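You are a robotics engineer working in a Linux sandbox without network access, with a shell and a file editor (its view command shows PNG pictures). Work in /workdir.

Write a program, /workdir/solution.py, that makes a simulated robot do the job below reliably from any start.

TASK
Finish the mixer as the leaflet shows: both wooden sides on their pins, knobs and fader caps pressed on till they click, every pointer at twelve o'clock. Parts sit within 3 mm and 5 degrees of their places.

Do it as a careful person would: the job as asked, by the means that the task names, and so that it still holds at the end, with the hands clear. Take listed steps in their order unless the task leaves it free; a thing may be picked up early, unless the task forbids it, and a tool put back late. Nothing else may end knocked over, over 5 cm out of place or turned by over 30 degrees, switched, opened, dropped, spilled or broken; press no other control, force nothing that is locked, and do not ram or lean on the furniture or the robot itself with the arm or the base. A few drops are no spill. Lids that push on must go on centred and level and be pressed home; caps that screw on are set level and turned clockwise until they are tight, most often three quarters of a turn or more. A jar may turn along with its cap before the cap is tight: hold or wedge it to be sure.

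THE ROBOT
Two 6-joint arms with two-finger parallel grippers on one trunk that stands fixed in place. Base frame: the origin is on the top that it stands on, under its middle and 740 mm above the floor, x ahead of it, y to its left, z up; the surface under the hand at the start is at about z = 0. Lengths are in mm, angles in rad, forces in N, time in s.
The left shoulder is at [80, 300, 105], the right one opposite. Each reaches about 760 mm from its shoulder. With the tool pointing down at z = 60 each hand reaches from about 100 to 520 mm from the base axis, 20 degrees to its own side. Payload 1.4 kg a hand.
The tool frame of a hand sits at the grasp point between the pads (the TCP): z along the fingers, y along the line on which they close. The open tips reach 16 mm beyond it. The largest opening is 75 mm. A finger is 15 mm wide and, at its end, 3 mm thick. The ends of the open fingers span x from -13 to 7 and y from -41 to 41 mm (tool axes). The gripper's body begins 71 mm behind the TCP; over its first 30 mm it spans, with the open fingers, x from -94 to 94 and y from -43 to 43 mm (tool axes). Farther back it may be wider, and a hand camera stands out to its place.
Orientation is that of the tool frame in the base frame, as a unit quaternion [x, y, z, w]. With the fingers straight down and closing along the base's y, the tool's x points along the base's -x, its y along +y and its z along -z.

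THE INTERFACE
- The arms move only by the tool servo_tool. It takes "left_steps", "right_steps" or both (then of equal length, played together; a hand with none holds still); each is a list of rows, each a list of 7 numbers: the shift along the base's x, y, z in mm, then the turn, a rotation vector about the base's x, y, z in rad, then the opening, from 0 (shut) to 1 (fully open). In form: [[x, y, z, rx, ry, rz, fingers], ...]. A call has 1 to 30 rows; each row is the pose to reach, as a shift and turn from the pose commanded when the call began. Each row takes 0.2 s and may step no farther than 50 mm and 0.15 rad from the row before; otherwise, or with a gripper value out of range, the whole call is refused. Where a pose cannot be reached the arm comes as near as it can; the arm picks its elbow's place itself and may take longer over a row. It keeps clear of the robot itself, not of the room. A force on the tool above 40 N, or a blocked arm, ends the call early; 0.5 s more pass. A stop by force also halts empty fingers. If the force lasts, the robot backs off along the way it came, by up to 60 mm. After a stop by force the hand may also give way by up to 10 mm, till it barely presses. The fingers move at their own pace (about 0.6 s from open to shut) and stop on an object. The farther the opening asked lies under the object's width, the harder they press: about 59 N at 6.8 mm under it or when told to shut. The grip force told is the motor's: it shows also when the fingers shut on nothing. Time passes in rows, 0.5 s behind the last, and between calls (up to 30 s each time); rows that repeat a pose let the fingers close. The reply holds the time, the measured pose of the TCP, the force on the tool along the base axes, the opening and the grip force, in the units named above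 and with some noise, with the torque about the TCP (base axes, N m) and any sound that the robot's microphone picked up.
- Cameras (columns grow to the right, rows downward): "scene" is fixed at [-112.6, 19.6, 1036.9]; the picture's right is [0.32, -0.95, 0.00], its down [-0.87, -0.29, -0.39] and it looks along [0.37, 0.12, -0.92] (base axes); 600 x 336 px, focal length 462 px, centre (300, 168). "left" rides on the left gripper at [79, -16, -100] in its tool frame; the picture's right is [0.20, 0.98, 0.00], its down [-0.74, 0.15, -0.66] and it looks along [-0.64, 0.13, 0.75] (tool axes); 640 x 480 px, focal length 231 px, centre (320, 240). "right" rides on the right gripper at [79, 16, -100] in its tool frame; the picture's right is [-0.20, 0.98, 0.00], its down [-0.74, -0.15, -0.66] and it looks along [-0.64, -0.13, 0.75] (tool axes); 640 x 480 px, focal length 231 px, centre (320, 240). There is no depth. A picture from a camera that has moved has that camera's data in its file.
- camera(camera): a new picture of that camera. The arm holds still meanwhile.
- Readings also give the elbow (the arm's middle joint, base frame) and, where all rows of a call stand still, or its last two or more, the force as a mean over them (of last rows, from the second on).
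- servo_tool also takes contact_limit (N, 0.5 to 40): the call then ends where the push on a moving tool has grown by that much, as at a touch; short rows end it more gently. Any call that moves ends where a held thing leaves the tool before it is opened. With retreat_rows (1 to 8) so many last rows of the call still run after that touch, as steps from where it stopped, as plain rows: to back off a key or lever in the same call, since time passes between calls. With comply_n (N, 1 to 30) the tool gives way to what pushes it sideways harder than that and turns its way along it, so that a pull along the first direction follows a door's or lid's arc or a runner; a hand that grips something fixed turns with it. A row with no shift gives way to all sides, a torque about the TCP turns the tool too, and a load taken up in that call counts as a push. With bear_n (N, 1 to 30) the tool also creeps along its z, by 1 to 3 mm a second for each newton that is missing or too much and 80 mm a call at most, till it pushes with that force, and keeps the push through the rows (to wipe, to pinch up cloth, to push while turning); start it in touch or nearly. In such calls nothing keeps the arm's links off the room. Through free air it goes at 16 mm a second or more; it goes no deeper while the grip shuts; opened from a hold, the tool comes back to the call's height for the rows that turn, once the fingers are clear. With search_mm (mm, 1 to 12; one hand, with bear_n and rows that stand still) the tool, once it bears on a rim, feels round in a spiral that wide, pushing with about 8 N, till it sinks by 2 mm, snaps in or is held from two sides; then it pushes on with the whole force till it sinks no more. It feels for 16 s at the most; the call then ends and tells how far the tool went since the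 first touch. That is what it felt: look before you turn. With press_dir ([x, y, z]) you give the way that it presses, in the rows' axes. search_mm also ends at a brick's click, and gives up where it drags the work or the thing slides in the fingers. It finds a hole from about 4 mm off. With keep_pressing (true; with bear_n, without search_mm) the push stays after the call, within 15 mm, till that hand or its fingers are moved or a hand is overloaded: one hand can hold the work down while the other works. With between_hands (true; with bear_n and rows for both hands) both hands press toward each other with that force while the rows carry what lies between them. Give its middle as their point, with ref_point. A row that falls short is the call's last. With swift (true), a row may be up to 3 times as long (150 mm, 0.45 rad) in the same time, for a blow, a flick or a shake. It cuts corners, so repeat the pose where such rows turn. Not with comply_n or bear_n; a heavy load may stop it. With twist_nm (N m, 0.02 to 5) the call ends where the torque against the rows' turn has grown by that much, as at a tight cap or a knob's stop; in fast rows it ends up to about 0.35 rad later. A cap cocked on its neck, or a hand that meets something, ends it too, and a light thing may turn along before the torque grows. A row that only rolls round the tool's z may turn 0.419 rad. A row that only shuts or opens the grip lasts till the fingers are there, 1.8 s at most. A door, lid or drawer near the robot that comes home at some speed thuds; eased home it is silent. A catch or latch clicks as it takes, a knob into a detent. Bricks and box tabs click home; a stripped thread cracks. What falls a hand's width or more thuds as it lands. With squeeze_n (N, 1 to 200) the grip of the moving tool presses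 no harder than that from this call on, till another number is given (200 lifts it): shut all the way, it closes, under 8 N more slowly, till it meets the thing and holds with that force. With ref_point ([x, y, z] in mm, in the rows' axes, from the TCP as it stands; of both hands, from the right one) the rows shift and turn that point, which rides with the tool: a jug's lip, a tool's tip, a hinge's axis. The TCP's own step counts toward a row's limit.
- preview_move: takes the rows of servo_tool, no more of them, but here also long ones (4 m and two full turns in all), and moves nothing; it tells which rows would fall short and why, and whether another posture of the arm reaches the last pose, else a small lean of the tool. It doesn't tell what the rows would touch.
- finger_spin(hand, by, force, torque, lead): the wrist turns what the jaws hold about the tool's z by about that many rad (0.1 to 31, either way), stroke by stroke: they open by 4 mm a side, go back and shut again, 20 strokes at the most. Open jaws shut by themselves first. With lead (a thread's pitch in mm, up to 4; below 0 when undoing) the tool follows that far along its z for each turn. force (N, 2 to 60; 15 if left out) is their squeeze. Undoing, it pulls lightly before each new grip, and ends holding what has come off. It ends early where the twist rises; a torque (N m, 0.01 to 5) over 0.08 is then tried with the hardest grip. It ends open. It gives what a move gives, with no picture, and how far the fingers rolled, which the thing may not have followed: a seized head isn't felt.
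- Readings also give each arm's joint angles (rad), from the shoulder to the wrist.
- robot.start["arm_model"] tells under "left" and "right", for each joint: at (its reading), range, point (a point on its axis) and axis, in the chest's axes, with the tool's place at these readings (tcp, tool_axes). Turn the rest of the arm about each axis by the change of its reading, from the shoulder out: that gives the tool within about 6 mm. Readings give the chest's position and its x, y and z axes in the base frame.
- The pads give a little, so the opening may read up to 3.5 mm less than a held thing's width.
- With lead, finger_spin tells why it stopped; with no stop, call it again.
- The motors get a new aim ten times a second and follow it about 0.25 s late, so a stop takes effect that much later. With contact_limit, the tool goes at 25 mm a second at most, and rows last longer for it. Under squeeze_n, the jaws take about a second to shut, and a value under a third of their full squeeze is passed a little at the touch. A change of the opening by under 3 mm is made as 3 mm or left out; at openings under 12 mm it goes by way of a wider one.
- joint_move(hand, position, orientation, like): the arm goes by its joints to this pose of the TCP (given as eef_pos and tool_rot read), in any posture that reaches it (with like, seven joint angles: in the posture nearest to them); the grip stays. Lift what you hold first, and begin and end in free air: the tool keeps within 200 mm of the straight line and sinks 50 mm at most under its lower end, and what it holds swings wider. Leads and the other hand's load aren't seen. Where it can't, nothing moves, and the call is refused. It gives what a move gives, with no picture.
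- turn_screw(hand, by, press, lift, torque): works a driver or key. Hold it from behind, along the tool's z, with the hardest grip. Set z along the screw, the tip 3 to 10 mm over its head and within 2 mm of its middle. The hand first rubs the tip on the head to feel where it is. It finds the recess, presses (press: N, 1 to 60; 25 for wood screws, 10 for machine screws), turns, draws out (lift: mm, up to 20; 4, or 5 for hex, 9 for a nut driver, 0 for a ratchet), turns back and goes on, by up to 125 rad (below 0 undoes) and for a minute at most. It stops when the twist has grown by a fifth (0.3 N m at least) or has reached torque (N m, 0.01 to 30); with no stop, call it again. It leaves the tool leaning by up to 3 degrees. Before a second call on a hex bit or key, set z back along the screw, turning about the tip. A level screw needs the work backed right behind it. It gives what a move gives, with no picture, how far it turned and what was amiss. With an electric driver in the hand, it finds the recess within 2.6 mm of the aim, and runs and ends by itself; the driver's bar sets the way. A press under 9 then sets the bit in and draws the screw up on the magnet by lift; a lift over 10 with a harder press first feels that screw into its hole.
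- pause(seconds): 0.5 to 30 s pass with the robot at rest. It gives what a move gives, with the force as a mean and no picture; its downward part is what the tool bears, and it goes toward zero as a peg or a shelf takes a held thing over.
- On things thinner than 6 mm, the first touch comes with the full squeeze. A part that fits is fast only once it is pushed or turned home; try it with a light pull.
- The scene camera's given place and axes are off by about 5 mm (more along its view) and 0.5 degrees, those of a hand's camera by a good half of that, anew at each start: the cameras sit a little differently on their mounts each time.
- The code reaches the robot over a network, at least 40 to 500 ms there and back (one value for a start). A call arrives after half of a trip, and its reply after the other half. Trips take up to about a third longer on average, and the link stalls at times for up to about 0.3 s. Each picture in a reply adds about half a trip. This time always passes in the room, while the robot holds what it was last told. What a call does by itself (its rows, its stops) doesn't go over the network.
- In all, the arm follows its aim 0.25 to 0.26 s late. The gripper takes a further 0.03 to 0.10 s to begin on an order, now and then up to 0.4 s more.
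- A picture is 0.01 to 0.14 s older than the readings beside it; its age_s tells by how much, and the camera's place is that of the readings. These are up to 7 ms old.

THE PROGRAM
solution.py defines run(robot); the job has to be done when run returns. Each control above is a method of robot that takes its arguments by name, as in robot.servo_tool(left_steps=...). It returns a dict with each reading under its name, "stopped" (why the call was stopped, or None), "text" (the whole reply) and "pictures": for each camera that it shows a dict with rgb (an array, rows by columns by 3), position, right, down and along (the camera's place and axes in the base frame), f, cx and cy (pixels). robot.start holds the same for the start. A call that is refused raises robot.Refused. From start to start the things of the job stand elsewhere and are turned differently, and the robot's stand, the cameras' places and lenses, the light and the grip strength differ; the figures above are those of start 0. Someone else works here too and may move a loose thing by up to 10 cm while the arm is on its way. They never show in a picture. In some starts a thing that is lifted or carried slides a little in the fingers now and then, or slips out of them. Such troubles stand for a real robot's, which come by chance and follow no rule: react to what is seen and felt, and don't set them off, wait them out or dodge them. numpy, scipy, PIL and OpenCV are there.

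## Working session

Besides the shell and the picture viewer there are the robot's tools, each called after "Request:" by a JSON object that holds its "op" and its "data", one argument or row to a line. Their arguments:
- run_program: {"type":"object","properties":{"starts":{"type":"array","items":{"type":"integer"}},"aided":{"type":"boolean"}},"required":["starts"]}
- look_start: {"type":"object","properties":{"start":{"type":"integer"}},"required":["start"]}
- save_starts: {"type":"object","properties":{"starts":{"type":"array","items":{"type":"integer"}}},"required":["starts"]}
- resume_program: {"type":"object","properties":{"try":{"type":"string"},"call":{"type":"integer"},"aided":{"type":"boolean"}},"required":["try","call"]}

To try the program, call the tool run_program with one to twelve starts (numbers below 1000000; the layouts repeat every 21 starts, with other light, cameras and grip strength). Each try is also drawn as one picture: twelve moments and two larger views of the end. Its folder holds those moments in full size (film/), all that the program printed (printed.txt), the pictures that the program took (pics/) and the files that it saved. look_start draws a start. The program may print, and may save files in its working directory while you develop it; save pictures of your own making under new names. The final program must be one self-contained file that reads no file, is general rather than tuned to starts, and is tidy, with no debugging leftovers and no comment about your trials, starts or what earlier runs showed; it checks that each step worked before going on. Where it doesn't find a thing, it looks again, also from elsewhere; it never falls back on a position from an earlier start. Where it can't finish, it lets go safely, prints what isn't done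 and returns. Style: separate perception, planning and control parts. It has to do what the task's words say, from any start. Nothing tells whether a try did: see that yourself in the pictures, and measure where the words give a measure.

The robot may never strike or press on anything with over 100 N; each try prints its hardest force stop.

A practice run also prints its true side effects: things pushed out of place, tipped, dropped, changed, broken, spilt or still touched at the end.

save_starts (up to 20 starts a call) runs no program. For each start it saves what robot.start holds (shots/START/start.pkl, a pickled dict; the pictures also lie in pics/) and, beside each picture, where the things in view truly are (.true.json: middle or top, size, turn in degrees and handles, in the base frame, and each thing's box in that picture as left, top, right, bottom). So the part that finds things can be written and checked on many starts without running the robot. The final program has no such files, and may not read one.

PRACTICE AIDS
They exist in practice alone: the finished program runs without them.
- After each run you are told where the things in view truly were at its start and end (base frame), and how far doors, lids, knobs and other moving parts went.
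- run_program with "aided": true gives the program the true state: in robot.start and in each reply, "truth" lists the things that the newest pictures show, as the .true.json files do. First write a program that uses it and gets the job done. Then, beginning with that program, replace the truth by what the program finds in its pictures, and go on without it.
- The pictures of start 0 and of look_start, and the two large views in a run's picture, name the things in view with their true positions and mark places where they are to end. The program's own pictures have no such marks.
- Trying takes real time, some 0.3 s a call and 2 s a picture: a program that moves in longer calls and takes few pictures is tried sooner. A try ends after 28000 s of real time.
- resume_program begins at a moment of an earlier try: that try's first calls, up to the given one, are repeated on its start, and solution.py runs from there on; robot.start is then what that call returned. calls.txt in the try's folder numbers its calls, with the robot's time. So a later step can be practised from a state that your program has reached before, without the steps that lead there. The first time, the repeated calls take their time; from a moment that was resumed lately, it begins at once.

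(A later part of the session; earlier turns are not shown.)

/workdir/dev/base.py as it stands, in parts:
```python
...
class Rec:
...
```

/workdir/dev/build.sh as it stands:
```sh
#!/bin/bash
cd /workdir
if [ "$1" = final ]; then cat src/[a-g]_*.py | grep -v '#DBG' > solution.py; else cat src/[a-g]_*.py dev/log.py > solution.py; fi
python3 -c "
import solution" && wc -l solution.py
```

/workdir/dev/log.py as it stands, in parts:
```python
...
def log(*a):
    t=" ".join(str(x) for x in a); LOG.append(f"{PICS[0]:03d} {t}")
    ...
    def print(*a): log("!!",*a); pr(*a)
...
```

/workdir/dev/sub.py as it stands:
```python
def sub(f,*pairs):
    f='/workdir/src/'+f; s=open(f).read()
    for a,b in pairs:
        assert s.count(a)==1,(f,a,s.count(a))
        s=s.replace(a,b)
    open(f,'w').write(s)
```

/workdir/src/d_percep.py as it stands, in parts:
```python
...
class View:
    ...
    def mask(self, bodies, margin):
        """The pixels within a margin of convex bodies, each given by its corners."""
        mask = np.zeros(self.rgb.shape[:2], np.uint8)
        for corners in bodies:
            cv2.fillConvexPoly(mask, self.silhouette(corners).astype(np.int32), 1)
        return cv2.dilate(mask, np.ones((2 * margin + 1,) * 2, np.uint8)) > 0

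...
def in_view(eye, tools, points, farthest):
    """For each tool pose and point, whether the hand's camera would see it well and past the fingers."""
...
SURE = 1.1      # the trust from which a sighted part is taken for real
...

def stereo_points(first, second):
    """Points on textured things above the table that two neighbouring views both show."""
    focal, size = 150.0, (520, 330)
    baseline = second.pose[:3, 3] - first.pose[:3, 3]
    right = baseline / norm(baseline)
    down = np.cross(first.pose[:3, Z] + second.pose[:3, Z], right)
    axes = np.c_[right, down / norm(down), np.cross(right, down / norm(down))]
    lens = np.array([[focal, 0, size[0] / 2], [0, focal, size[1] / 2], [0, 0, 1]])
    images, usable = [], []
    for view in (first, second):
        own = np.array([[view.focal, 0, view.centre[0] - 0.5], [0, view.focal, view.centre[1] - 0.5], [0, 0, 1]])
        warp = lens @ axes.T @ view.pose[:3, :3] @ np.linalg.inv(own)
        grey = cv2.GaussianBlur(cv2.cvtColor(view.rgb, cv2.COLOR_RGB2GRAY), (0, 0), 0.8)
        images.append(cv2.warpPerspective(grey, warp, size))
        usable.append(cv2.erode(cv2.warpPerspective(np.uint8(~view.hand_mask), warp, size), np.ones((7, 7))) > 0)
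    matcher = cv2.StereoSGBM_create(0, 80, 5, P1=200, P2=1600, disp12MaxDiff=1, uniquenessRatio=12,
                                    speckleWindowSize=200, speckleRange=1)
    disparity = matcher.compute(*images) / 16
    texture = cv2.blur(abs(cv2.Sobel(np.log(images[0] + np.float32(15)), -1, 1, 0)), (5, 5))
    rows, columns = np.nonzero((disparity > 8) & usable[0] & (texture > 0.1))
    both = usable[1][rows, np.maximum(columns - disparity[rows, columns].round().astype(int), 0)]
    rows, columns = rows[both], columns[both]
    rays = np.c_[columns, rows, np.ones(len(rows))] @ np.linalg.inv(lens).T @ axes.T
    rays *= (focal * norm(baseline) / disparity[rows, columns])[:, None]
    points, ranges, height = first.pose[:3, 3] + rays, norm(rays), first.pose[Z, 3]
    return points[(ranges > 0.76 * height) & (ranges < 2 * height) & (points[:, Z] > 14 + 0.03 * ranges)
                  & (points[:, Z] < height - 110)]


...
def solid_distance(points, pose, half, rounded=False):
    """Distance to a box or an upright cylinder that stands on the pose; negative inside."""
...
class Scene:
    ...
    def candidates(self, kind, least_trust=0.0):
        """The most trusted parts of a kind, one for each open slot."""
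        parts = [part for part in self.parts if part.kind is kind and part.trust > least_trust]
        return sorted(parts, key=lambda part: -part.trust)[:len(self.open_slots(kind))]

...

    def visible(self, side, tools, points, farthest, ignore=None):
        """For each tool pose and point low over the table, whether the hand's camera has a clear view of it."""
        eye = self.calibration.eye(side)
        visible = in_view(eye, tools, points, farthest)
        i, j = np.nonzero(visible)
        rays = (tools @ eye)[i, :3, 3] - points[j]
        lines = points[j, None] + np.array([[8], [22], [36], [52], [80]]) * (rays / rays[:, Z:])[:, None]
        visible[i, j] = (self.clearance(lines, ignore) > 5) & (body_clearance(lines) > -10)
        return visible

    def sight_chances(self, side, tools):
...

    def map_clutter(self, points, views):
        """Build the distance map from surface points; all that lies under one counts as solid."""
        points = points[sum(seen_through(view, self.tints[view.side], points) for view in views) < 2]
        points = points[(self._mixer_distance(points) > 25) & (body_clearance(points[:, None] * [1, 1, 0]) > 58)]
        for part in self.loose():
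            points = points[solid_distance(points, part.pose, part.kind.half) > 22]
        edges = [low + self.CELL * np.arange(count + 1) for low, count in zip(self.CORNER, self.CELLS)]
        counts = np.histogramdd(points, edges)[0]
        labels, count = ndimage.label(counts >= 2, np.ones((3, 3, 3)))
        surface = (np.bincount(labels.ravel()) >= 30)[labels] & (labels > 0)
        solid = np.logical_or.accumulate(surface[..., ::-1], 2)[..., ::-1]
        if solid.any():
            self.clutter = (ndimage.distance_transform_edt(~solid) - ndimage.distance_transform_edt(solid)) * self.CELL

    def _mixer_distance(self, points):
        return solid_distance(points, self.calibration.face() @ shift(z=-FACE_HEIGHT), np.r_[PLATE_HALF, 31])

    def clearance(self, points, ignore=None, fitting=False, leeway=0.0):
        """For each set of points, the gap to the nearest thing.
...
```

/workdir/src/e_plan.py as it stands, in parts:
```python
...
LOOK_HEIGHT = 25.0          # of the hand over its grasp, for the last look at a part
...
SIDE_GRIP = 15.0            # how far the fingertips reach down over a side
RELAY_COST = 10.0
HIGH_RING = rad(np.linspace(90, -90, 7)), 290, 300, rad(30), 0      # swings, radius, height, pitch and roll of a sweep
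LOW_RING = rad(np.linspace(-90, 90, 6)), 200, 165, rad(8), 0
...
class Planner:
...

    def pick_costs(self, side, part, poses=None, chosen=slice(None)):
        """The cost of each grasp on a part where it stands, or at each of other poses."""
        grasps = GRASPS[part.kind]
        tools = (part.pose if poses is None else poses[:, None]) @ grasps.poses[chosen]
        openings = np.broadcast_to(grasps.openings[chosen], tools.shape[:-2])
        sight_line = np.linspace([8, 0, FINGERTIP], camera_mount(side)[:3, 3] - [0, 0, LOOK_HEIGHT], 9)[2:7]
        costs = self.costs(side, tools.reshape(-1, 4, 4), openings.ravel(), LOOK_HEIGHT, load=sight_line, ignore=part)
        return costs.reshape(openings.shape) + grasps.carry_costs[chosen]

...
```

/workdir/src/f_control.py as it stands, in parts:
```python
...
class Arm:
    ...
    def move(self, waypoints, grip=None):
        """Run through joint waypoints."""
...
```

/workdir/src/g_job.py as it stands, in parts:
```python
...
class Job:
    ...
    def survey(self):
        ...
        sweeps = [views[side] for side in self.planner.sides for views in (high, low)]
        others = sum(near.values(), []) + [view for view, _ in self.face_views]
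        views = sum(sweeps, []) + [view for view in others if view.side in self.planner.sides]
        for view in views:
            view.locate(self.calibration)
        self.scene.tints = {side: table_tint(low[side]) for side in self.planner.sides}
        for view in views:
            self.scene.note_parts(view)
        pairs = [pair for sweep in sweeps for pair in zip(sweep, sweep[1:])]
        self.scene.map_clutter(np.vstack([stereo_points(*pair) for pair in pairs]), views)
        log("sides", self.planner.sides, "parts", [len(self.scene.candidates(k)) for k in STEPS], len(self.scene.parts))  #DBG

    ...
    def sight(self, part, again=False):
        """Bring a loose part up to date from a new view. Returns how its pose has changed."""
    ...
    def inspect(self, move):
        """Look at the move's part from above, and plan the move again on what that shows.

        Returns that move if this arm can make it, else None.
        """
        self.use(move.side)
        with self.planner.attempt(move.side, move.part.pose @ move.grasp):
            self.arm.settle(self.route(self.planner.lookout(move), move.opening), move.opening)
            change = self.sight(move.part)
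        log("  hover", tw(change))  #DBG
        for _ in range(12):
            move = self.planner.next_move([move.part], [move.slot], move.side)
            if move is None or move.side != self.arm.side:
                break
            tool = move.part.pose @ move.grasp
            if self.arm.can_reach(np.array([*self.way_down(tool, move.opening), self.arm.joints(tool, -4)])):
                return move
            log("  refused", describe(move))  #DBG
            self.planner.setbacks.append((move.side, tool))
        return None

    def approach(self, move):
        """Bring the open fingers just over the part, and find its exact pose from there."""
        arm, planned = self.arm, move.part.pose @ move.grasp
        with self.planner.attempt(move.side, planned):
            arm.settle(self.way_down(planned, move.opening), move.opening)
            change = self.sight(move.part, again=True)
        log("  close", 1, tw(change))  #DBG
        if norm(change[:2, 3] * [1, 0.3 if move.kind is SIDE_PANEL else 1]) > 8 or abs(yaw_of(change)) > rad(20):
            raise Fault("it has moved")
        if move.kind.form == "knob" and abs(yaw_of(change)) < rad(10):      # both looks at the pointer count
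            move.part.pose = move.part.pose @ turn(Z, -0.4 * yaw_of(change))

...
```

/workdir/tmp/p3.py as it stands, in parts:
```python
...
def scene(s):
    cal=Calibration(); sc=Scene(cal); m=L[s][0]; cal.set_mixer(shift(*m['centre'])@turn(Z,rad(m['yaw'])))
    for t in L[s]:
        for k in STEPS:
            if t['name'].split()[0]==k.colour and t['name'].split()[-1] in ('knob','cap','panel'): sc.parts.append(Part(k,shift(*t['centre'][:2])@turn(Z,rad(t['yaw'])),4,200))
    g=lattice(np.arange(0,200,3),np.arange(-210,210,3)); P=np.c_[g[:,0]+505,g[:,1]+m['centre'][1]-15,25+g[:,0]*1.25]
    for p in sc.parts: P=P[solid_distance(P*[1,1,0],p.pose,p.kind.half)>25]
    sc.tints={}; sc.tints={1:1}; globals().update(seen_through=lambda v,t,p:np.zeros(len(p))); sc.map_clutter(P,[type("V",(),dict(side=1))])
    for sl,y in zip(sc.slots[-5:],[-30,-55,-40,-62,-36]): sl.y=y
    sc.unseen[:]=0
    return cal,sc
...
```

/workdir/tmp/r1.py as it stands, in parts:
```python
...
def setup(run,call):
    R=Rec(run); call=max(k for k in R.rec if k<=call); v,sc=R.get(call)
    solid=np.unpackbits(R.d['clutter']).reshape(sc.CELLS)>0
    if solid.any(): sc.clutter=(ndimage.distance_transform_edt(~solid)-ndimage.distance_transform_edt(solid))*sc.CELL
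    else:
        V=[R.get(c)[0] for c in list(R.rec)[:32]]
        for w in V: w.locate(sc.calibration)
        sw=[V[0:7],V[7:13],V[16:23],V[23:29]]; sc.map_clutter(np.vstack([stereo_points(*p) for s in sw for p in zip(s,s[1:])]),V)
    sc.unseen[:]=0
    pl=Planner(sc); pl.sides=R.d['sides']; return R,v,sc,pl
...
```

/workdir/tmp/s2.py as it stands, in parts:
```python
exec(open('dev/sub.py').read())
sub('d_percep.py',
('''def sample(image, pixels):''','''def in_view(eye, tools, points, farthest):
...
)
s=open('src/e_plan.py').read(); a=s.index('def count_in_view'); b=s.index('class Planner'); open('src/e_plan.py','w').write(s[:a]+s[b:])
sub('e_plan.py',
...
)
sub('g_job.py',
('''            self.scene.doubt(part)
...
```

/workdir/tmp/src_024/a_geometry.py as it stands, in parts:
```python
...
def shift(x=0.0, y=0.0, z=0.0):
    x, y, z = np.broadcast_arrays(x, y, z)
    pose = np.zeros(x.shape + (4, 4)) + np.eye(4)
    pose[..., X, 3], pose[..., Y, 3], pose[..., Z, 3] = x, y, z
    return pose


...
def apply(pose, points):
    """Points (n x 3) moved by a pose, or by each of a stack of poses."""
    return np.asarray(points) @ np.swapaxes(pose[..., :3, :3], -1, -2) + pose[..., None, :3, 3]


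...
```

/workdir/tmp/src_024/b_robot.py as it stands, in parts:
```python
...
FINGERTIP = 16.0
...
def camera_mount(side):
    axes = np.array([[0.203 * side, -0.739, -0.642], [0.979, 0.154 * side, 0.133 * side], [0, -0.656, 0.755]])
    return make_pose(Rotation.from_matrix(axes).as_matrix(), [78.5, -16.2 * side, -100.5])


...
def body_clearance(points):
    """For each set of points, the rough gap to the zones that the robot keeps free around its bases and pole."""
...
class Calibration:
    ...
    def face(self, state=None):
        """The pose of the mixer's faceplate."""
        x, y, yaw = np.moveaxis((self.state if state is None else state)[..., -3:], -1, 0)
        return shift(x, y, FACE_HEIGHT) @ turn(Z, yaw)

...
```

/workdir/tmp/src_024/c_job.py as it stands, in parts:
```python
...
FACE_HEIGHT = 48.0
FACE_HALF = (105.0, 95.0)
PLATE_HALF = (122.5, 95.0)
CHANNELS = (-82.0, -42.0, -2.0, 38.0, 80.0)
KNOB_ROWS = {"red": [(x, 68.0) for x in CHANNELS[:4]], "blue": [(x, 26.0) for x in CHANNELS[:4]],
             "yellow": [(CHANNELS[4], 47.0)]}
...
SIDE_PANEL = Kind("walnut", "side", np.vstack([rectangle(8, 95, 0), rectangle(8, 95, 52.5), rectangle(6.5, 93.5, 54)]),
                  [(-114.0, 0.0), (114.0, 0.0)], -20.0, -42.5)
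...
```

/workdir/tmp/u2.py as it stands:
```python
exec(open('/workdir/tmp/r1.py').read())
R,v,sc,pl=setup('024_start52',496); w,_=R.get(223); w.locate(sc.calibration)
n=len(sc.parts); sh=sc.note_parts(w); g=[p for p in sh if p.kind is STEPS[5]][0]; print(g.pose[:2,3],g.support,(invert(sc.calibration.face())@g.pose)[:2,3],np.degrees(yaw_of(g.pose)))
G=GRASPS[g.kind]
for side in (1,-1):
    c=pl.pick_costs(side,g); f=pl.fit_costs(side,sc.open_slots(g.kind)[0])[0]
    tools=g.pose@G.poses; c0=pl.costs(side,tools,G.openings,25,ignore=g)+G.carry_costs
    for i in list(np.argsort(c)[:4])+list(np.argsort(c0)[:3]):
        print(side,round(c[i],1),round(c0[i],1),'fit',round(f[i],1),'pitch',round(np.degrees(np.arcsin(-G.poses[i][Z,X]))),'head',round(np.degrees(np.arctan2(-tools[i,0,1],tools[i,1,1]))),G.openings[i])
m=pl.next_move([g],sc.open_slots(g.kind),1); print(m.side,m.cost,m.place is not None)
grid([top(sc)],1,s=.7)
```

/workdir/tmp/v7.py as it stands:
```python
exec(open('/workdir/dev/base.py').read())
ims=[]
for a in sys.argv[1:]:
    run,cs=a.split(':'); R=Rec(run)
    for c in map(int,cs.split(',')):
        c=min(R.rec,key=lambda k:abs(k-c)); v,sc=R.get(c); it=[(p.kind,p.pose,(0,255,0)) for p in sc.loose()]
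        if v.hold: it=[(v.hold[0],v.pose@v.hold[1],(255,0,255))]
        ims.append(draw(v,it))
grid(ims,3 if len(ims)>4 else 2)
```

View /workdir/tmp/a.png

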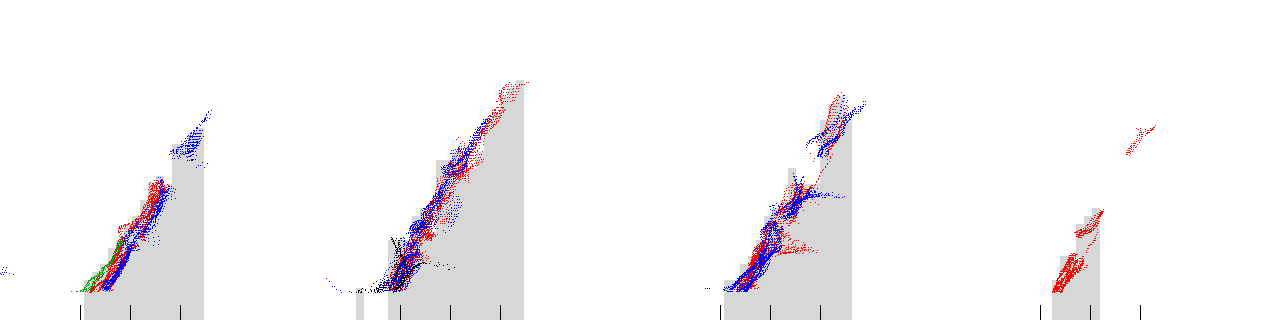

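```bash
cd /workdir; cat > tmp/s3.py <<'E'
exec(open('dev/sub.py').read())
sub('d_percep.py',
('''    def visible(self, side, tools, points, farthest, ignore=None):
        """For each tool pose and point low over the table, whether the hand's camera has a clear view of it."""
        eye = self.calibration.eye(side)
        visible = in_view(eye, tools, points, farthest)
        i, j = np.nonzero(visible)
        rays = (tools @ eye)[i, :3, 3] - points[j]
        lines = points[j, None] + np.array([[8], [22], [36], [52], [80]]) * (rays / rays[:, Z:])[:, None]
        visible[i, j] = (self.clearance(lines, ignore) > 5) & (body_clearance(lines) > -10)
        return visible
''','''    def in_sight(self, side, tools, points, ignore=None):
        """For pairs of a tool pose and a point low over the table, whether nothing stands between camera and point."""
        rays = (tools @ self.calibration.eye(side))[:, :3, 3] - points
        lines = points[:, None] + np.array([[8], [22], [36], [48], [60], [80]]) * (rays / rays[:, Z:])[:, None]
        return (self.clearance(lines, ignore) > 5) & (body_clearance(lines) > -10)

    def visible(self, side, tools, points, farthest, ignore=None):
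        """For each tool pose and each point low over the table, whether the hand's camera has a good view of it."""
        visible = in_view(self.calibration.eye(side), tools, points, farthest)
        i, j = np.nonzero(visible)
        visible[i, j] = self.in_sight(side, tools[i], points[j], ignore)
        return visible
'''),
('''        return solid_distance(points, self.calibration.face() @ shift(z=-FACE_HEIGHT), np.r_[PLATE_HALF, 31])
''','''        foot = self.calibration.face() @ shift(z=-FACE_HEIGHT)
        return np.minimum(solid_distance(points, foot, np.r_[PLATE_HALF, FACE_HEIGHT / 2]),
                          solid_distance(points, foot, CONTROLS_HALF))
'''),
('''def stereo_points(first, second):
    """Points on textured things above the table that two neighbouring views both show."""''',
'''def stereo_points(first, second, known):
    """Points on textured things above the table that two neighbouring views both show, but for the known bodies."""'''),
('''        usable.append(cv2.erode(cv2.warpPerspective(np.uint8(~view.hand_mask), warp, size), np.ones((7, 7))) > 0)
''','''        unknown = np.uint8(~view.hand_mask & ~view.mask(known, 1))
        usable.append(cv2.erode(cv2.warpPerspective(unknown, warp, size), np.ones((7, 7))) > 0)
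'''),
('''    def map_clutter(self, points, views):
        """Build the distance map from surface points; all that lies under one counts as solid."""
''','''    def map_clutter(self, sweeps, views):
        """Build the distance map from the surfaces that the sweeps show; all that lies under one counts as solid."""
        sides = [apply(part.pose, part.kind.corners) for part in self.candidates(SIDE_PANEL, SURE)]
        points = np.vstack([stereo_points(*pair, sides) for sweep in sweeps for pair in zip(sweep, sweep[1:])])
'''),
)
sub('c_job.py',('PLATE_HALF = (122.5, 95.0)\n','PLATE_HALF = (122.5, 95.0)\nCONTROLS_HALF = np.array([92.0, 80.0, 31.0])       # a box from the table up that holds all shafts and levers\n'))
sub('e_plan.py',
('''        sight_line = np.linspace([8, 0, FINGERTIP], camera_mount(side)[:3, 3] - [0, 0, LOOK_HEIGHT], 9)[2:7]
        costs = self.costs(side, tools.reshape(-1, 4, 4), openings.ravel(), LOOK_HEIGHT, load=sight_line, ignore=part)
''','''        tools = tools.reshape(-1, 4, 4)
        costs = self.costs(side, tools, openings.ravel(), LOOK_HEIGHT, ignore=part)
        costs += BLIND_COST * ~self.sees_grasp(side, tools, part)
'''),
('''    def pick_costs(self''','''    def sees_grasp(self, side, tools, part):
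        """For each tool pose at a part, whether the camera can see the part from just over it."""
        return self.scene.in_sight(side, shift(z=LOOK_HEIGHT) @ tools, tools[:, :3, 3] * [1, 1, 0], part)

    def pick_costs(self'''),
('RELAY_COST = 10.0\n','RELAY_COST = 10.0           # of first standing a part somewhere else\nBLIND_COST = 12.0           # of taking a part without a last look at it\n'),
)
sub('g_job.py',
('''        pairs = [pair for sweep in sweeps for pair in zip(sweep, sweep[1:])]
        self.scene.map_clutter(np.vstack([stereo_points(*pair) for pair in pairs]), views)
''','''        self.scene.map_clutter(sweeps, views)
'''),
('''        """Bring the open fingers just over the part, and find its exact pose from there."""''','''        """Bring the open fingers just over the part, and find its exact pose from there unless it is hidden."""'''),
('''move.opening), move.opening)
            change = self.sight(move.part, again=True)''','''move.opening), move.opening)
            if not self.planner.sees_grasp(move.side, planned[None], move.part):
                log("  blind")  #DBG
                return
            change = self.sight(move.part, again=True)'''),
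)
E
python3 tmp/s3.py; dev/build.sh; sed -i 's/sc.map_clutter(np.vstack(\[stereo_points(\*p) for s in sw for p in zip(s,s\[1:\])\]),V)/late=sc.parts,[s.filled for s in sc.slots]; sc.parts=R.get(min(c for c in R.rec if c>104))[1].parts; [setattr(s,"filled",False) for s in sc.slots]; sc.map_clutter(sw,V); sc.parts=late[0]; [setattr(s,"filled",f) for s,f in zip(sc.slots,late[1])]/' tmp/r1.py
sed -i 's/globals().update(seen_through=lambda v,t,p:np.zeros(len(p))); sc.map_clutter(P,/globals().update(seen_through=lambda v,t,p:np.zeros(len(p)),stereo_points=lambda *a:P); sc.map_clutter([[1,2]],/; s/25+g\[:,0\]\*1.25/25+g[:,0]*1.75/; s/g\[:,0\]+505/g[:,0]+495/' tmp/p3.py
python3 tmp/u2.py; (python3 tmp/p3.py 0 1 2 3 4 5 6 7 8 9 10 > tmp/o1.txt 2>&1 &  python3 tmp/p3.py 11 12 13 14 15 16 17 18 19 20 > tmp/o2.txt 2>&1; wait; cat tmp/o1.txt tmp/o2.txt | cut -c1-200)
```

```text
1957 solution.py
[455.55  59.73] 2.116360887034674 [-75.82 123.55] 159.3904092639134
1 10.7 10.7 fit 5.9 pitch 24 head -111 25.0
1 25.0 13.0 fit inf pitch 12 head 2 46.0
1 25.9 13.9 fit inf pitch 12 head 2 39.0
1 29.0 17.0 fit inf pitch 12 head 24 38.0
1 10.7 10.7 fit 5.9 pitch 24 head -111 25.0
1 25.0 13.0 fit inf pitch 12 head 2 46.0
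1 25.9 13.9 fit inf pitch 12 head 2 39.0
-1 47.5 47.5 fit inf pitch 44 head 114 38.0
-1 inf inf fit 1.3 pitch 0 head 159 42.0
-1 inf inf fit 2.3 pitch -12 head 159 42.0
-1 inf inf fit 1.3 pitch 0 head 159 35.0
-1 47.5 47.5 fit inf pitch 44 head 114 38.0
-1 inf inf fit 1.3 pitch 0 head 159 42.0
-1 inf inf fit 2.3 pitch -12 head 159 42.0
1 16.69311629555403 False
0 [1, -1] 6s vias 0 gap 22: bR11/24 gL15/24
1 [1, -1] 8s vias 1 gap 14: wR8/24 bR*13/-12 yL8/12 wR11/12
2 [1, -1] 6s vias 0 gap 15: rL7/-12 gR7/12
3 [1, -1] 6s vias 1 gap 28: wL5/-12
4 [1, -1] 6s vias 1 gap 20: bL13/-12
5 [1, -1] 7s vias 2 gap 5: wL*20/-12 wR5/12 bR7/12 bR9/-24
6 [1, -1] 6s vias 2 gap 25: wR5/-24
7 [1, -1] 8s vias 0 gap 14: 
8 [1, -1] 7s vias 1 gap 12: gL9/12
9 [-1] 4s vias 0 gap 23: wR*17/34 gR10/-12
10 [1, -1] 8s vias 0 gap 17: gL19/24
11 [1, -1] 6s vias 3 gap 14: rR7/-24 wR5
12 [1, -1] 6s vias 0 gap 11: gR7/12
13 [1, -1] 7s vias 0 gap 24: 
14 [1, -1] 7s vias 0 gap 21: wR12/-12
15 [1, -1] 7s vias 0 gap 16: 
16 [1, -1] 8s vias 2 gap 8: wL*22/24 yL5
17 [1, -1] 7s vias 0 gap 19: rR7/24
18 [1, -1] 7s vias 0 gap 14: 
19 [1, -1] 6s vias 1 gap 17: rR7/-12 bR5 gR5/-12
  tight red knob 2 0 [14.  9.  6.  5.  6.  4.  4.  5. 10. 21. 33. 43. 39. 25.] [ 1.28  0.42  1.34  1.45 -0.01 -1.24] [ 1.14 -0.43  2.18  1.4   0.   -0.69]
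20 [1, -1] 9s vias 3 gap 4: rR6
```

View /workdir/tmp/a.png

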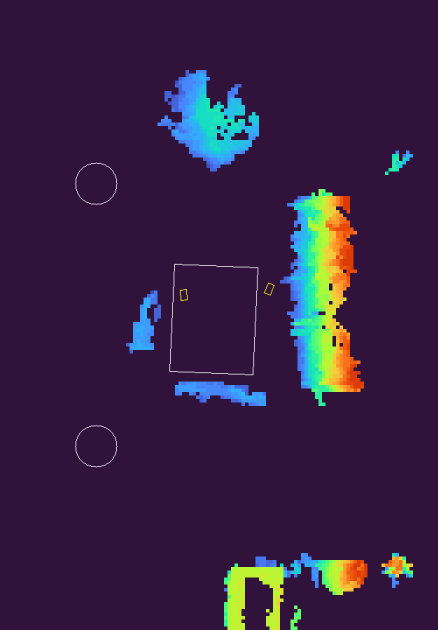

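```bash
cd /workdir; cat > tmp/u4.py <<'E'
exec(open('/workdir/tmp/r1.py').read())
R=Rec('024_start52'); print('recorded',np.unpackbits(R.d['clutter']).sum())
R,v,sc,pl=setup('024_start52',496); print([(sc.clutter[int((x+160)/8),int((y+960)/8),2]).round() for x,y in((165,-48),(340,-177))])
E
python3 tmp/u4.py; ls -la tmp/a.png; grep -n "map_clutter" tmp/r1.py | cut -c1-120
```

```text
recorded 0
[np.float64(-24.0), np.float64(-8.0)]
-rw-r--r-- 1 agent agent 19245 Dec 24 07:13 tmp/a.png
9:        sw=[V[0:7],V[7:13],V[16:23],V[23:29]]; late=sc.parts,[s.filled for s in sc.slots]; sc.parts=R.get(min(c for c 
```

```bash
cd /workdir; sed -i 's/min(c for c in R.rec if c>104)/min(c for c in R.rec if R.rec[c]["parts"])/' tmp/r1.py; python3 tmp/u4.py; dev/build.sh
```

```text
recorded 0
[np.float64(339.0), np.float64(192.0)]
1957 solution.py
```

Request:
{"op": "run_program", "data": {
  "starts": [52,44,54,50]
}}

```text
start 52: the program ran to its end; ended at 1266 s after 514 calls; force stops 0; side effects: none; picture: runs/029_start52/film.png
truly, at the start (base frame, mm): mixer middle [320.0, -6.0, 31.0], turned -92.0 degrees; walnut side panel middle [153.0, -48.0, 27.0], turned -14.0 degrees; walnut side panel middle [335.0, -173.0, 27.0], turned -99.0 degrees; red mixer knob middle [197.0, 165.0, 9.0], turned 116.0 degrees; red mixer knob middle [351.0, -271.0, 9.0], turned -135.0 degrees; red mixer knob middle [451.0, 213.0, 9.0], turned 40.0 degrees; red mixer knob middle [162.0, -195.0, 9.0], turned -146.0 degrees; blue mixer knob middle [337.0, 165.0, 9.0], turned -69.0 degrees; blue mixer knob middle [410.0, -250.0, 9.0], turned -15.0 degrees; blue mixer knob middle [247.0, -278.0, 9.0], turned -91.0 degrees; yellow mixer knob middle [308.0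, -243.0, 9.0], turned -35.0 degrees; white fader cap middle [139.0, 236.0, 7.0], turned -28.0 degrees; white fader cap middle [405.0, -373.0, 7.0], turned 168.0 degrees; white fader cap middle [269.0, 155.0, 7.0], turned -96.0 degrees; white fader cap middle [448.0, -245.0, 7.0], turned -22.0 degrees; green fader cap middle [445.0, 65.0, 7.0], turned 159.0 degrees
truly, at the end (base frame, mm): mixer middle [320.0, -6.0, 31.0], turned -92.0 degrees; walnut side panel middle [324.0, 108.0, 33.0], turned 88.0 degrees; walnut side panel middle [316.0, -119.0, 33.0], turned -92.0 degrees; red mixer knob middle [389.0, 34.0, 59.0], turned -92.0 degrees; red mixer knob middle [387.0, -46.0, 59.0], turned -92.0 degrees; red mixer knob middle [390.0, 74.0, 59.0], turned -90.0 degrees; red mixer knob middle [388.0, -6.0, 59.0], turned -92.0 degrees; blue mixer knob middle [347.0, 35.0, 59.0], turned -91.0 degrees; blue mixer knob middle [346.0, -4.0, 59.0], turned -91.0 degrees; blue mixer knob middle [345.0, -44.0, 59.0], turned -92.0 degrees; blue mixer knob middle [348.0, 75.0, 59.0], turned -90.0 degrees; yellow mixer knob middle [364.0, -87.0, 59.0], turned -91.0 degrees; white fader cap middle [257.0, -42.0, 57.0], turned -91.0 degrees; white fader cap middle [266.0, 38.0, 57.0], turned -92.0 degrees; white fader cap middle [292.0, 77.0, 57.0], turned 88.0 degrees; white fader cap middle [280.0, -2.0, 57.0], turned -91.0 degrees
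walnut side: it would not go on
white cap: the arm fell short
The mixer is finished.

start 44: the program ran to its end; ended at 1098 s after 452 calls; force stops 0; side effects: none; picture: runs/029_start44/film.png
truly, at the start (base frame, mm): mixer middle [321.0, -134.0, 31.0], turned -89.0 degrees; walnut side panel middle [321.0, 39.0, 27.0], turned -98.0 degrees; walnut side panel middle [325.0, -283.0, 27.0], turned -89.0 degrees; red mixer knob middle [99.0, 1.0, 9.0], turned 57.0 degrees; red mixer knob middle [420.0, -395.0, 9.0], turned -104.0 degrees; red mixer knob middle [318.0, 233.0, 9.0], turned -152.0 degrees; red mixer knob middle [179.0, -189.0, 9.0], turned 85.0 degrees; blue mixer knob middle [336.0, 181.0, 9.0], turned 98.0 degrees; blue mixer knob middle [342.0, -323.0, 9.0], turned -46.0 degrees; blue mixer knob middle [193.0, -413.0, 9.0], turned 108.0 degrees; blue mixer knob middle [434.0, 127.0, 9.0], turned -122.0 degrees; yellow mixer knob middle [265.0, -340.0, 9.0], turned -30.0 degrees; white fader cap middle [300.0, 142.0, 7.0], turned 74.0 degrees; white fader cap middle [310.0, -433.0, 7.0], turned 20.0 degrees; white fader cap middle [166.0, 20.0, 7.0], turned -77.0 degrees; white fader cap middle [424.0, -336.0, 7.0], turned 29.0 degrees
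truly, at the end (base frame, mm): mixer middle [321.0, -134.0, 31.0], turned -89.0 degrees; walnut side panel middle [320.0, -20.0, 33.0], turned -89.0 degrees; walnut side panel middle [322.0, -248.0, 33.0], turned -89.0 degrees; red mixer knob middle [390.0, -172.0, 59.0], turned -89.0 degrees; red mixer knob middle [389.0, -132.0, 59.0], turned -91.0 degrees; red mixer knob middle [388.0, -52.0, 59.0], turned -88.0 degrees; red mixer knob middle [389.0, -92.0, 59.0], turned -89.0 degrees; blue mixer knob middle [348.0, -172.0, 59.0], turned -88.0 degrees; blue mixer knob middle [347.0, -132.0, 59.0], turned -88.0 degrees; blue mixer knob middle [347.0, -92.0, 59.0], turned -89.0 degrees; blue mixer knob middle [346.0, -52.0, 59.0], turned -87.0 degrees; yellow mixer knob middle [369.0, -214.0, 59.0], turned -89.0 degrees; white fader cap middle [260.0, -173.0, 57.0], turned -89.0 degrees; white fader cap middle [266.0, -93.0, 57.0], turned 90.0 degrees; white fader cap middle [290.0, -53.0, 57.0], turned -90.0 degrees; white fader cap middle [281.0, -133.0, 57.0], turned 90.0 degrees
blue knob: a pose is out of reach
The mixer is finished.

start 54: the program ran to its end; ended at 2347 s after 862 calls; force stops 0; side effects: none; picture: runs/029_start54/film.png
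truly, at the start (base frame, mm): mixer middle [326.0, -124.0, 31.0], turned -86.0 degrees; walnut side panel middle [295.0, 39.0, 27.0], turned -91.0 degrees; walnut side panel middle [325.0, -283.0, 27.0], turned -89.0 degrees; red mixer knob middle [265.0, 86.0, 9.0], turned 164.0 degrees; red mixer knob middle [327.0, -451.0, 9.0], turned -63.0 degrees; red mixer knob middle [342.0, 98.0, 9.0], turned -60.0 degrees; red mixer knob middle [236.0, -407.0, 9.0], turned -171.0 degrees; blue mixer knob middle [397.0, 166.0, 9.0], turned -103.0 degrees; blue mixer knob middle [324.0, -327.0, 9.0], turned -22.0 degrees; blue mixer knob middle [337.0, 149.0, 9.0], turned -179.0 degrees; yellow mixer knob middle [265.0, -327.0, 9.0], turned 81.0 degrees; white fader cap middle [133.0, 52.0, 7.0], turned -66.0 degrees; white fader cap middle [386.0, -449.0, 7.0], turned -171.0 degrees; white fader cap middle [195.0, 106.0, 7.0], turned -133.0 degrees; white fader cap middle [446.0, -434.0, 7.0], turned -37.0 degrees; green fader cap middle [426.0, 39.0, 7.0], turned -102.0 degrees
truly, at the end (base frame, mm): mixer middle [326.0, -124.0, 31.0], turned -86.0 degrees; walnut side panel middle [318.0, -10.0, 33.0], turned -86.0 degrees; walnut side panel middle [334.0, -238.0, 33.0], turned -86.0 degrees; red mixer knob middle [397.0, -157.0, 59.0], turned -87.0 degrees; red mixer knob middle [394.0, -117.0, 59.0], turned -85.0 degrees; red mixer knob middle [391.0, -78.0, 59.0], turned -86.0 degrees; red mixer knob middle [185.0, -125.0, 8.0], turned -38.0 degrees; blue mixer knob middle [347.0, -40.0, 59.0], turned -87.0 degrees; blue mixer knob middle [355.0, -160.0, 59.0], turned -85.0 degrees; blue mixer knob middle [352.0, -120.0, 59.0], turned -87.0 degrees; blue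 mixer knob middle [349.0, -80.0, 59.0], turned -87.0 degrees; yellow mixer knob middle [378.0, -201.0, 59.0], turned -86.0 degrees; white fader cap middle [286.0, -125.0, 57.0], turned -87.0 degrees; white fader cap middle [269.0, -86.0, 57.0], turned -86.0 degrees; white fader cap middle [291.0, -44.0, 57.0], turned -86.0 degrees; white fader cap middle [267.0, -166.0, 57.0], turned 93.0 degrees
red knob: it was not seen in the fingers
red knob: it is not where it was seen
red knob: it is not where it was seen
red knob: it was not gripped
red knob: it is not where it was seen
red knob: it is not where it was seen
red knob: it is not where it was seen
red knob: it is not where it was seen
red knob: it is not where it was seen
red knob: it is not where it was seen
red knob: it is not where it was seen
red knob: it has moved
red knob: it was not gripped
red knob: it is not where it was seen
red knob: it is not where it was seen
red knob: it was not seen in the fingers
red knob: it is not where it was seen
red knob: it is not where it was seen
red knob: it is not where it was seen
red knob: none was found
green cap: it was not seen in the fingers
Not done: a red knob is not fitted

start 50: the program ran to its end; ended at 1080 s after 456 calls; force stops 0; side effects: none; picture: runs/029_start50/film.png
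truly, at the start (base frame, mm): mixer middle [341.0, -28.0, 31.0], turned -94.0 degrees; walnut side panel middle [267.0, 130.0, 27.0], turned 92.0 degrees; walnut side panel middle [325.0, -183.0, 27.0], turned -89.0 degrees; red mixer knob middle [136.0, 45.0, 9.0], turned 166.0 degrees; red mixer knob middle [412.0, -339.0, 9.0], turned 107.0 degrees; red mixer knob middle [377.0, 214.0, 9.0], turned -25.0 degrees; red mixer knob middle [72.0, -55.0, 9.0], turned -64.0 degrees; blue mixer knob middle [380.0, 271.0, 9.0], turned 19.0 degrees; blue mixer knob middle [429.0, -235.0, 9.0], turned -69.0 degrees; blue mixer knob middle [343.0, -384.0, 9.0], turned -78.0 degrees; blue mixer knob middle [326.0, 243.0, 9.0], turned -165.0 degrees; white fader cap middle [101.0, 153.0, 7.0], turned 126.0 degrees; white fader cap middle [459.0, -323.0, 7.0], turned 86.0 degrees; white fader cap middle [367.0, -328.0, 7.0], turned -7.0 degrees; green fader cap middle [442.0, 141.0, 7.0], turned -134.0 degrees; green patch plug middle [405.0, -431.0, 5.0], turned 90.0 degrees
truly, at the end (base frame, mm): mixer middle [341.0, -28.0, 31.0], turned -94.0 degrees; walnut side panel middle [349.0, 86.0, 33.0], turned 86.0 degrees; walnut side panel middle [333.0, -142.0, 33.0], turned -94.0 degrees; red mixer knob middle [409.0, -31.0, 59.0], turned -95.0 degrees; red mixer knob middle [412.0, 9.0, 59.0], turned -93.0 degrees; red mixer knob middle [415.0, 49.0, 59.0], turned -93.0 degrees; red mixer knob middle [406.0, -71.0, 59.0], turned -93.0 degrees; blue mixer knob middle [373.0, 52.0, 59.0], turned -94.0 degrees; blue mixer knob middle [365.0, -68.0, 59.0], turned -94.0 degrees; blue mixer knob middle [367.0, -28.0, 59.0], turned -94.0 degrees; blue mixer knob middle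 [370.0, 12.0, 59.0], turned -95.0 degrees; yellow mixer knob middle [382.0, -111.0, 59.0], turned -93.0 degrees; white fader cap middle [317.0, 56.0, 57.0], turned 86.0 degrees; white fader cap middle [277.0, -62.0, 57.0], turned 86.0 degrees; white fader cap middle [290.0, 18.0, 57.0], turned -94.0 degrees; white fader cap middle [302.0, -23.0, 57.0], turned 86.0 degrees
The mixer is finished.
```

```bash
cd /workdir; python3 dev/brief.py '029_start52' '029_start44' '029_start50' | cut -c1-330; python3 dev/brief.py '029_start54' | cut -c1-260 | head -14;  python3 dev/brief.py '029_start54' | cut -c1-260 | tail -5
```

```text
== 029_start52
105 sides [1, -1] parts [2, 4, 4, 1, 4, 1] 43
105 walnut R [341 -176] p0 34 0.2 114 h1.9 e-5.7 P14x d-0.8,1.4,0.4 top-0.4 chk0.73 -0.7° 0.6 0.7
130 walnut L [163 -48] p0 34 0.9 -114 h0.5 hold[0.26][0.0, 0.0, 0.2, 0.2, -0.2, 0.0] lined[-0.6, -0.1, -0.1, -0.6, -1.5, 3.3] | caught on the edge hold[0.26][0.0, 0.0, -0.1, 0.2, 0.0, 0.0] | caught on the edge hold[0.26][0.0, 0.0, 0.0, 0.1, 0.2, 0.0] | caught on the edge | !! walnut side: it would not go on | put down [180. -40.
157 walnut L [180 -41] p0 34 1.0 -114 h3.0 e-5.6 P14x d-2.0,-1.1,-0.4 top0.4 chk0.56 0.0° -0.3 0.6
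243 red L [462 207] p24 35 11.2 -82 h-0.5 e-0.2 e-6.8 P14 d-1.4,-0.3,0.3 chk0.88 3.0° 1.1 -0.1
284 blue L [325 197] p0 35 1.2 -82 h-0.3 e-7.0 P14 d0.6,0.0,-0.4 chk0.82 2.9° 0.4 -0.2
406 white
410 refused
411 refused
412 refused
432 white | text [1.43, 0.72, 0.8, 1.21, -0.15, -0.38] 32.2 right hand out of reach, approached as far as the arm can: row 9 (row 9: the arm would meet the other arm; short by 17.0 mm and 0.035 rad) | right joints allow a turn about the tool' | !! white cap: the arm fell short
435 white
441 refused
442 refused
442 white R [151 235] p-36 42 21.9 38 RELAY h-0.5 | put down [180. -140.] 0.3
477 green L [455 59] p12 46 43.7 80 RELAY | blind h-0.2 | put down [180. 0.] 0.0
491 green R [182 1] p0 32 1.9 80 h-0.6 hold[0.96][0.0, 0.0, -0.6, 0.3, -2.4, 0.0] e-5.7 P14 d0.1,0.2,0.7 chk0.93 0.4° 0.2 0.1
514 end 1265.8 NoneType: None | 
== 029_start44
105 sides [1, -1] parts [2, 4, 4, 1, 4, 1] 32
105 walnut R [321 41] p12 34 1.9 -114 h0.3 e-0.6 e-6.3 P14x d0.2,1.4,-0.1 top0.1 chk0.84 0.2° -0.2 0.5
131 walnut R [328 -281] p0 27 2.6 114 h3.4 e-4.6 P14x d-1.8,1.1,-0.2 top0.2 chk0.59 -0.4° 0.2 0.7
215 red L [315 235] p0 35 59.1 -82 RELAY | blind h1.8 | put down [180. -100.] 1.1
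312 blue L [332 183] p-24 35 1.9 38 h1.0 e-10.4 P14 d0.1,0.2,0.8 | !! blue knob: a pose is out of reach
412 white R [166 20] p0 42 1.9 -82 h-0.3 hold[1.0][0.0, 0.0, 0.1, 2.1, 0.2, 0.0] e-7.6 P14 d-0.5,0.1,0.1 chk1.0 -0.2° -0.5 -0.2
452 end 1097.6 NoneType: None | 
== 029_start50
105 sides [1, -1] parts [2, 4, 4, 1, 4, 1] 51
105 walnut R [314 -185] p0 34 0.2 114 h0.7 e4.6 e0.5 e-0.2 e-0.2 e0.1 e-0.3 e-0.4 e-5.9 P14x d-1.3,-1.6,-1.1 top1.1 chk0.75 0.1° -0.2 1.0
137 walnut L [262 130] p0 34 1.0 -114 h2.3 hold[0.64][0.0, 0.1, -0.1, -0.2, 1.9, 0.0] e-0.4 e-6.9 P14x d-0.4,0.3,-0.1 top0.1 chk0.6 0.2° -0.3 0.4
185 red R [399 -341] p0 35 1.0 -42 h-0.4 hold[1.0][0.0, 0.0, 0.4, 0.7, 2.2, 0.0] e-9.2 P14 d0.4,-0.5,-0.4 chk0.89 0.7° -0.2 0.0
205 red L [376 211] p12 35 1.7 -82 h-0.6 e-7.5 P14 d-0.3,0.4,-0.3 chk0.92 2.8° 0.6 -0.1
227 red
232 refused
393 white L [268 184] p0 32 0.0 -42 h-0.9 lined[-0.2, 0.2, 0.0, 0.0, 0.3, 3.2] e-4.7 P14 d-0.4,-0.2,0.6 chk0.99 0.4° -0.2 0.2
456 end 1079.5 NoneType: None | 
== 029_start54
105 sides [1, -1] parts [2, 4, 4, 1, 4, 1] 35
105 walnut R [324 -277] p0 34 0.2 114 h1.2 hold[0.32][0.0, 0.0, 0.1, 0.0, 0.2, 0.0] e-5.3 P14x tilt1.2 d-3.5,1.1,0.1 top-0.1 chk0.37 0.2° -0.7 0.2
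130 walnut L [289 44] p0 34 1.2 -114 h1.9 hold[0.39][0.0, 0.1, 0.1, 0.8, 2.7, 0.0] hold[0.43][0.0, 0.0, -0.2, -0.2, -0.8, 0.0] lined[-0.6, 0.1, 0.4, 0.6, 0.2, 3.8] e-0.7 e-1.0 e-1.1 e-6.2 P14x d0.7,-0.6,0.0 top-0.0 chk0.49 1.0° -0.3 0.2
200 red R [239 -402] p0 35 0.5 -82 h-0.6 <heard thud stopped None> hold[0.0][0.0, 0.0, 0.0, 0.0, 0.0, 0.0] | !! red knob: it was not seen in the fingers | lost it [239. -400. 116.]
210 red R [338 105] p-12 35 0.3 -42 h4.0 lined[0.4, 0.2, -0.1, -0.1, -1.5, -3.6] e2.9 e-0.2 e-0.1 e0.1 e-5.9 P14 d-0.2,-0.1,-0.3 chk0.85 0.7° -0.3 -0.2
237 looking around for red knob | view -1 [-0.52, -0.22, 1.85, 1.38, -0.0, -0.87] | view -1 [-0.52, -0.22, 1.85, 1.38, -0.0, 0.87] | view -1 [-0.52, 0.13, 1.52, 1.41, 0.0, -0.87] | view -1 [-0.52, 0.41, 1.22, 1.43, 0.0, -1.75] | view -1 [-0.26, 0.13, 1.52, 1.4
272 red hov[40.4, 2.1, 1.3] R [226 -456] p0 35 2.3 -82 | !! red knob: it is not where it was seen
278 looking around for red knob | view -1 [-0.79, -0.22, 1.85, 1.38, 0.0, -0.87] | view -1 [-0.79, 0.13, 1.52, 1.41, 0.0, -0.87] | view -1 [-0.52, -0.22, 1.85, 1.38, -0.0, -0.0]
285 red hov[17.6, 3.2, -0.5] R [225 -456] p12 35 4.7 -82 | !! red knob: it is not where it was seen
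292 looking around for red knob | view -1 [-0.79, -0.22, 1.85, 1.38, 0.0, -0.87] | view -1 [-0.79, -0.22, 1.85, 1.38, 0.0, 0.87]
297 red hov[-131.0, -1.5, -1.3] R [224 -454] p-24 35 8.0 -82 h0.6 | !! red knob: it was not gripped
307 red | !! red knob: it is not where it was seen
309 looking around for red knob | view -1 [-0.79, -0.22, 1.85, 1.38, 0.0, -0.87] | view -1 [-0.79, -0.22, 1.85, 1.38, 0.0, 0.87] | view -1 [-0.52, -0.22, 1.85, 1.38, -0.0, 1.75]
675 blue L [390 174] p12 35 2.3 -82 h0.4 e0.2 e-0.1 e-0.3 e-0.4 e-5.5 P14 d-1.3,-0.3,-0.2 chk0.87 1.4° 0.6 -0.5
782 white R [387 -444] p0 32 0.0 -42 h-0.1 face42[0.0, -0.1, 0.0, -0.7, -0.1, -0.3] e-5.9 P14 d0.5,0.7,-0.3 face36[-0.1, -0.2, -0.2, 0.3, 0.2, -0.4] chk0.91 0.2° 0.4 0.0
802 white L [190 109] p0 42 1.3 -82 h0.1 lined[0.2, 0.3, -0.3, 0.8, 1.0, 3.3] e-4.4 P14 d-0.1,-0.1,-0.1 chk0.95 0.3° 0.4 -0.7
823 green R [423 45] p24 25 9.5 80 h0.5 | !! green cap: it was not seen in the fingers | put down [180. -80.] 0.0
862 end 2346.9 NoneType: None | 
```

```bash
cd /workdir; grep -E "^1(3[0-9]|4[0-9]) " runs/029_start52/log.txt | cut -c1-150 | head -14; grep -E "^8(2[3-9]|3[0-9]) " runs/029_start54/log.txt | cut -c1-150; python3 tmp/v7.py 029_start52:137,141,144 029_start54:208,276,836
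```

```text
130 walnut side L at [163. -44.] pitch 0 open 34 cost 1.4 slot -114  340.8
134   recognise [0.9 0.9 0.9 0.9 0.9 0.9 0.9 0.7 0.9 0.9 0.8 0.9 0.7 0.6 0.5 0.9 0.6 0.6]
134   hover [ 0.   0.  -0.2 -0.4  4.3  0. ]
135   -> L at [163. -48.] pitch 0 open 34 cost 0.9 slot -114 
137   recognise [0.8 0.8 0.5 0.5 0.7 0.7 0.8 0.8 0.8 0.8 0.5 0.4 0.5 0.5 0.4 0.4 0.5 0.5]
137   close 1 [ 0.   0.   0.1  0.4 -0.4  0. ]
138   down [-0.3 -0.5 -0.1 -1.8  0.5 -0.5] h 0.5
139   grip 15.3
141   hold [0.62] [ 0.   0.  -0.4  0.1  1.2  0. ]
144   face 141 [-0.3  0.   0.1 -0.8 -0.8  0.2]
144   hold [0.26] [ 0.   0.   0.2  0.2 -0.2  0. ]
144   lined up [-0.6 -0.1 -0.1 -0.6 -1.5  3.3]
145   caught on the edge
147   face 145 [ 0.1  0.   0.   0.  -0.4  0. ]
823 levers [np.float64(-35.9)]
823 green cap R at [422.  46.] pitch 12 open 25 cost 11.4 slot 80  2250.7
827   recognise [0.9 0.8 0.9 0.8 0.9 0.8 0.9 0.9 0.9 0.8]
827   hover [ 0.   0.  -6.3  0.8  1.2  0. ]
828   -> R at [423.  45.] pitch 24 open 25 cost 9.5 slot 80 
830   recognise []
830   recognise []
830   recognise [0.8 0.8 0.9 0.9 0.8 0.8 0.9 0.9 0.8 0.8]
830   close 1 [ 0.   0.   1.3  0.3 -0.2  0. ]
831   down [-0.8 -0.5  0.5 -1.6  1.8  0.2] h 0.5
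832   grip 13.0
834   hold [-0.86] [ 0.   0.  -0.4  0.9 -1.2  0. ]
834 !! green cap: it was not seen in the fingers
837   put down [180. -80.] 0.0
839 green cap R at [180. -80.] pitch 0 open 32 cost 2.0 slot 80  2291.8
```

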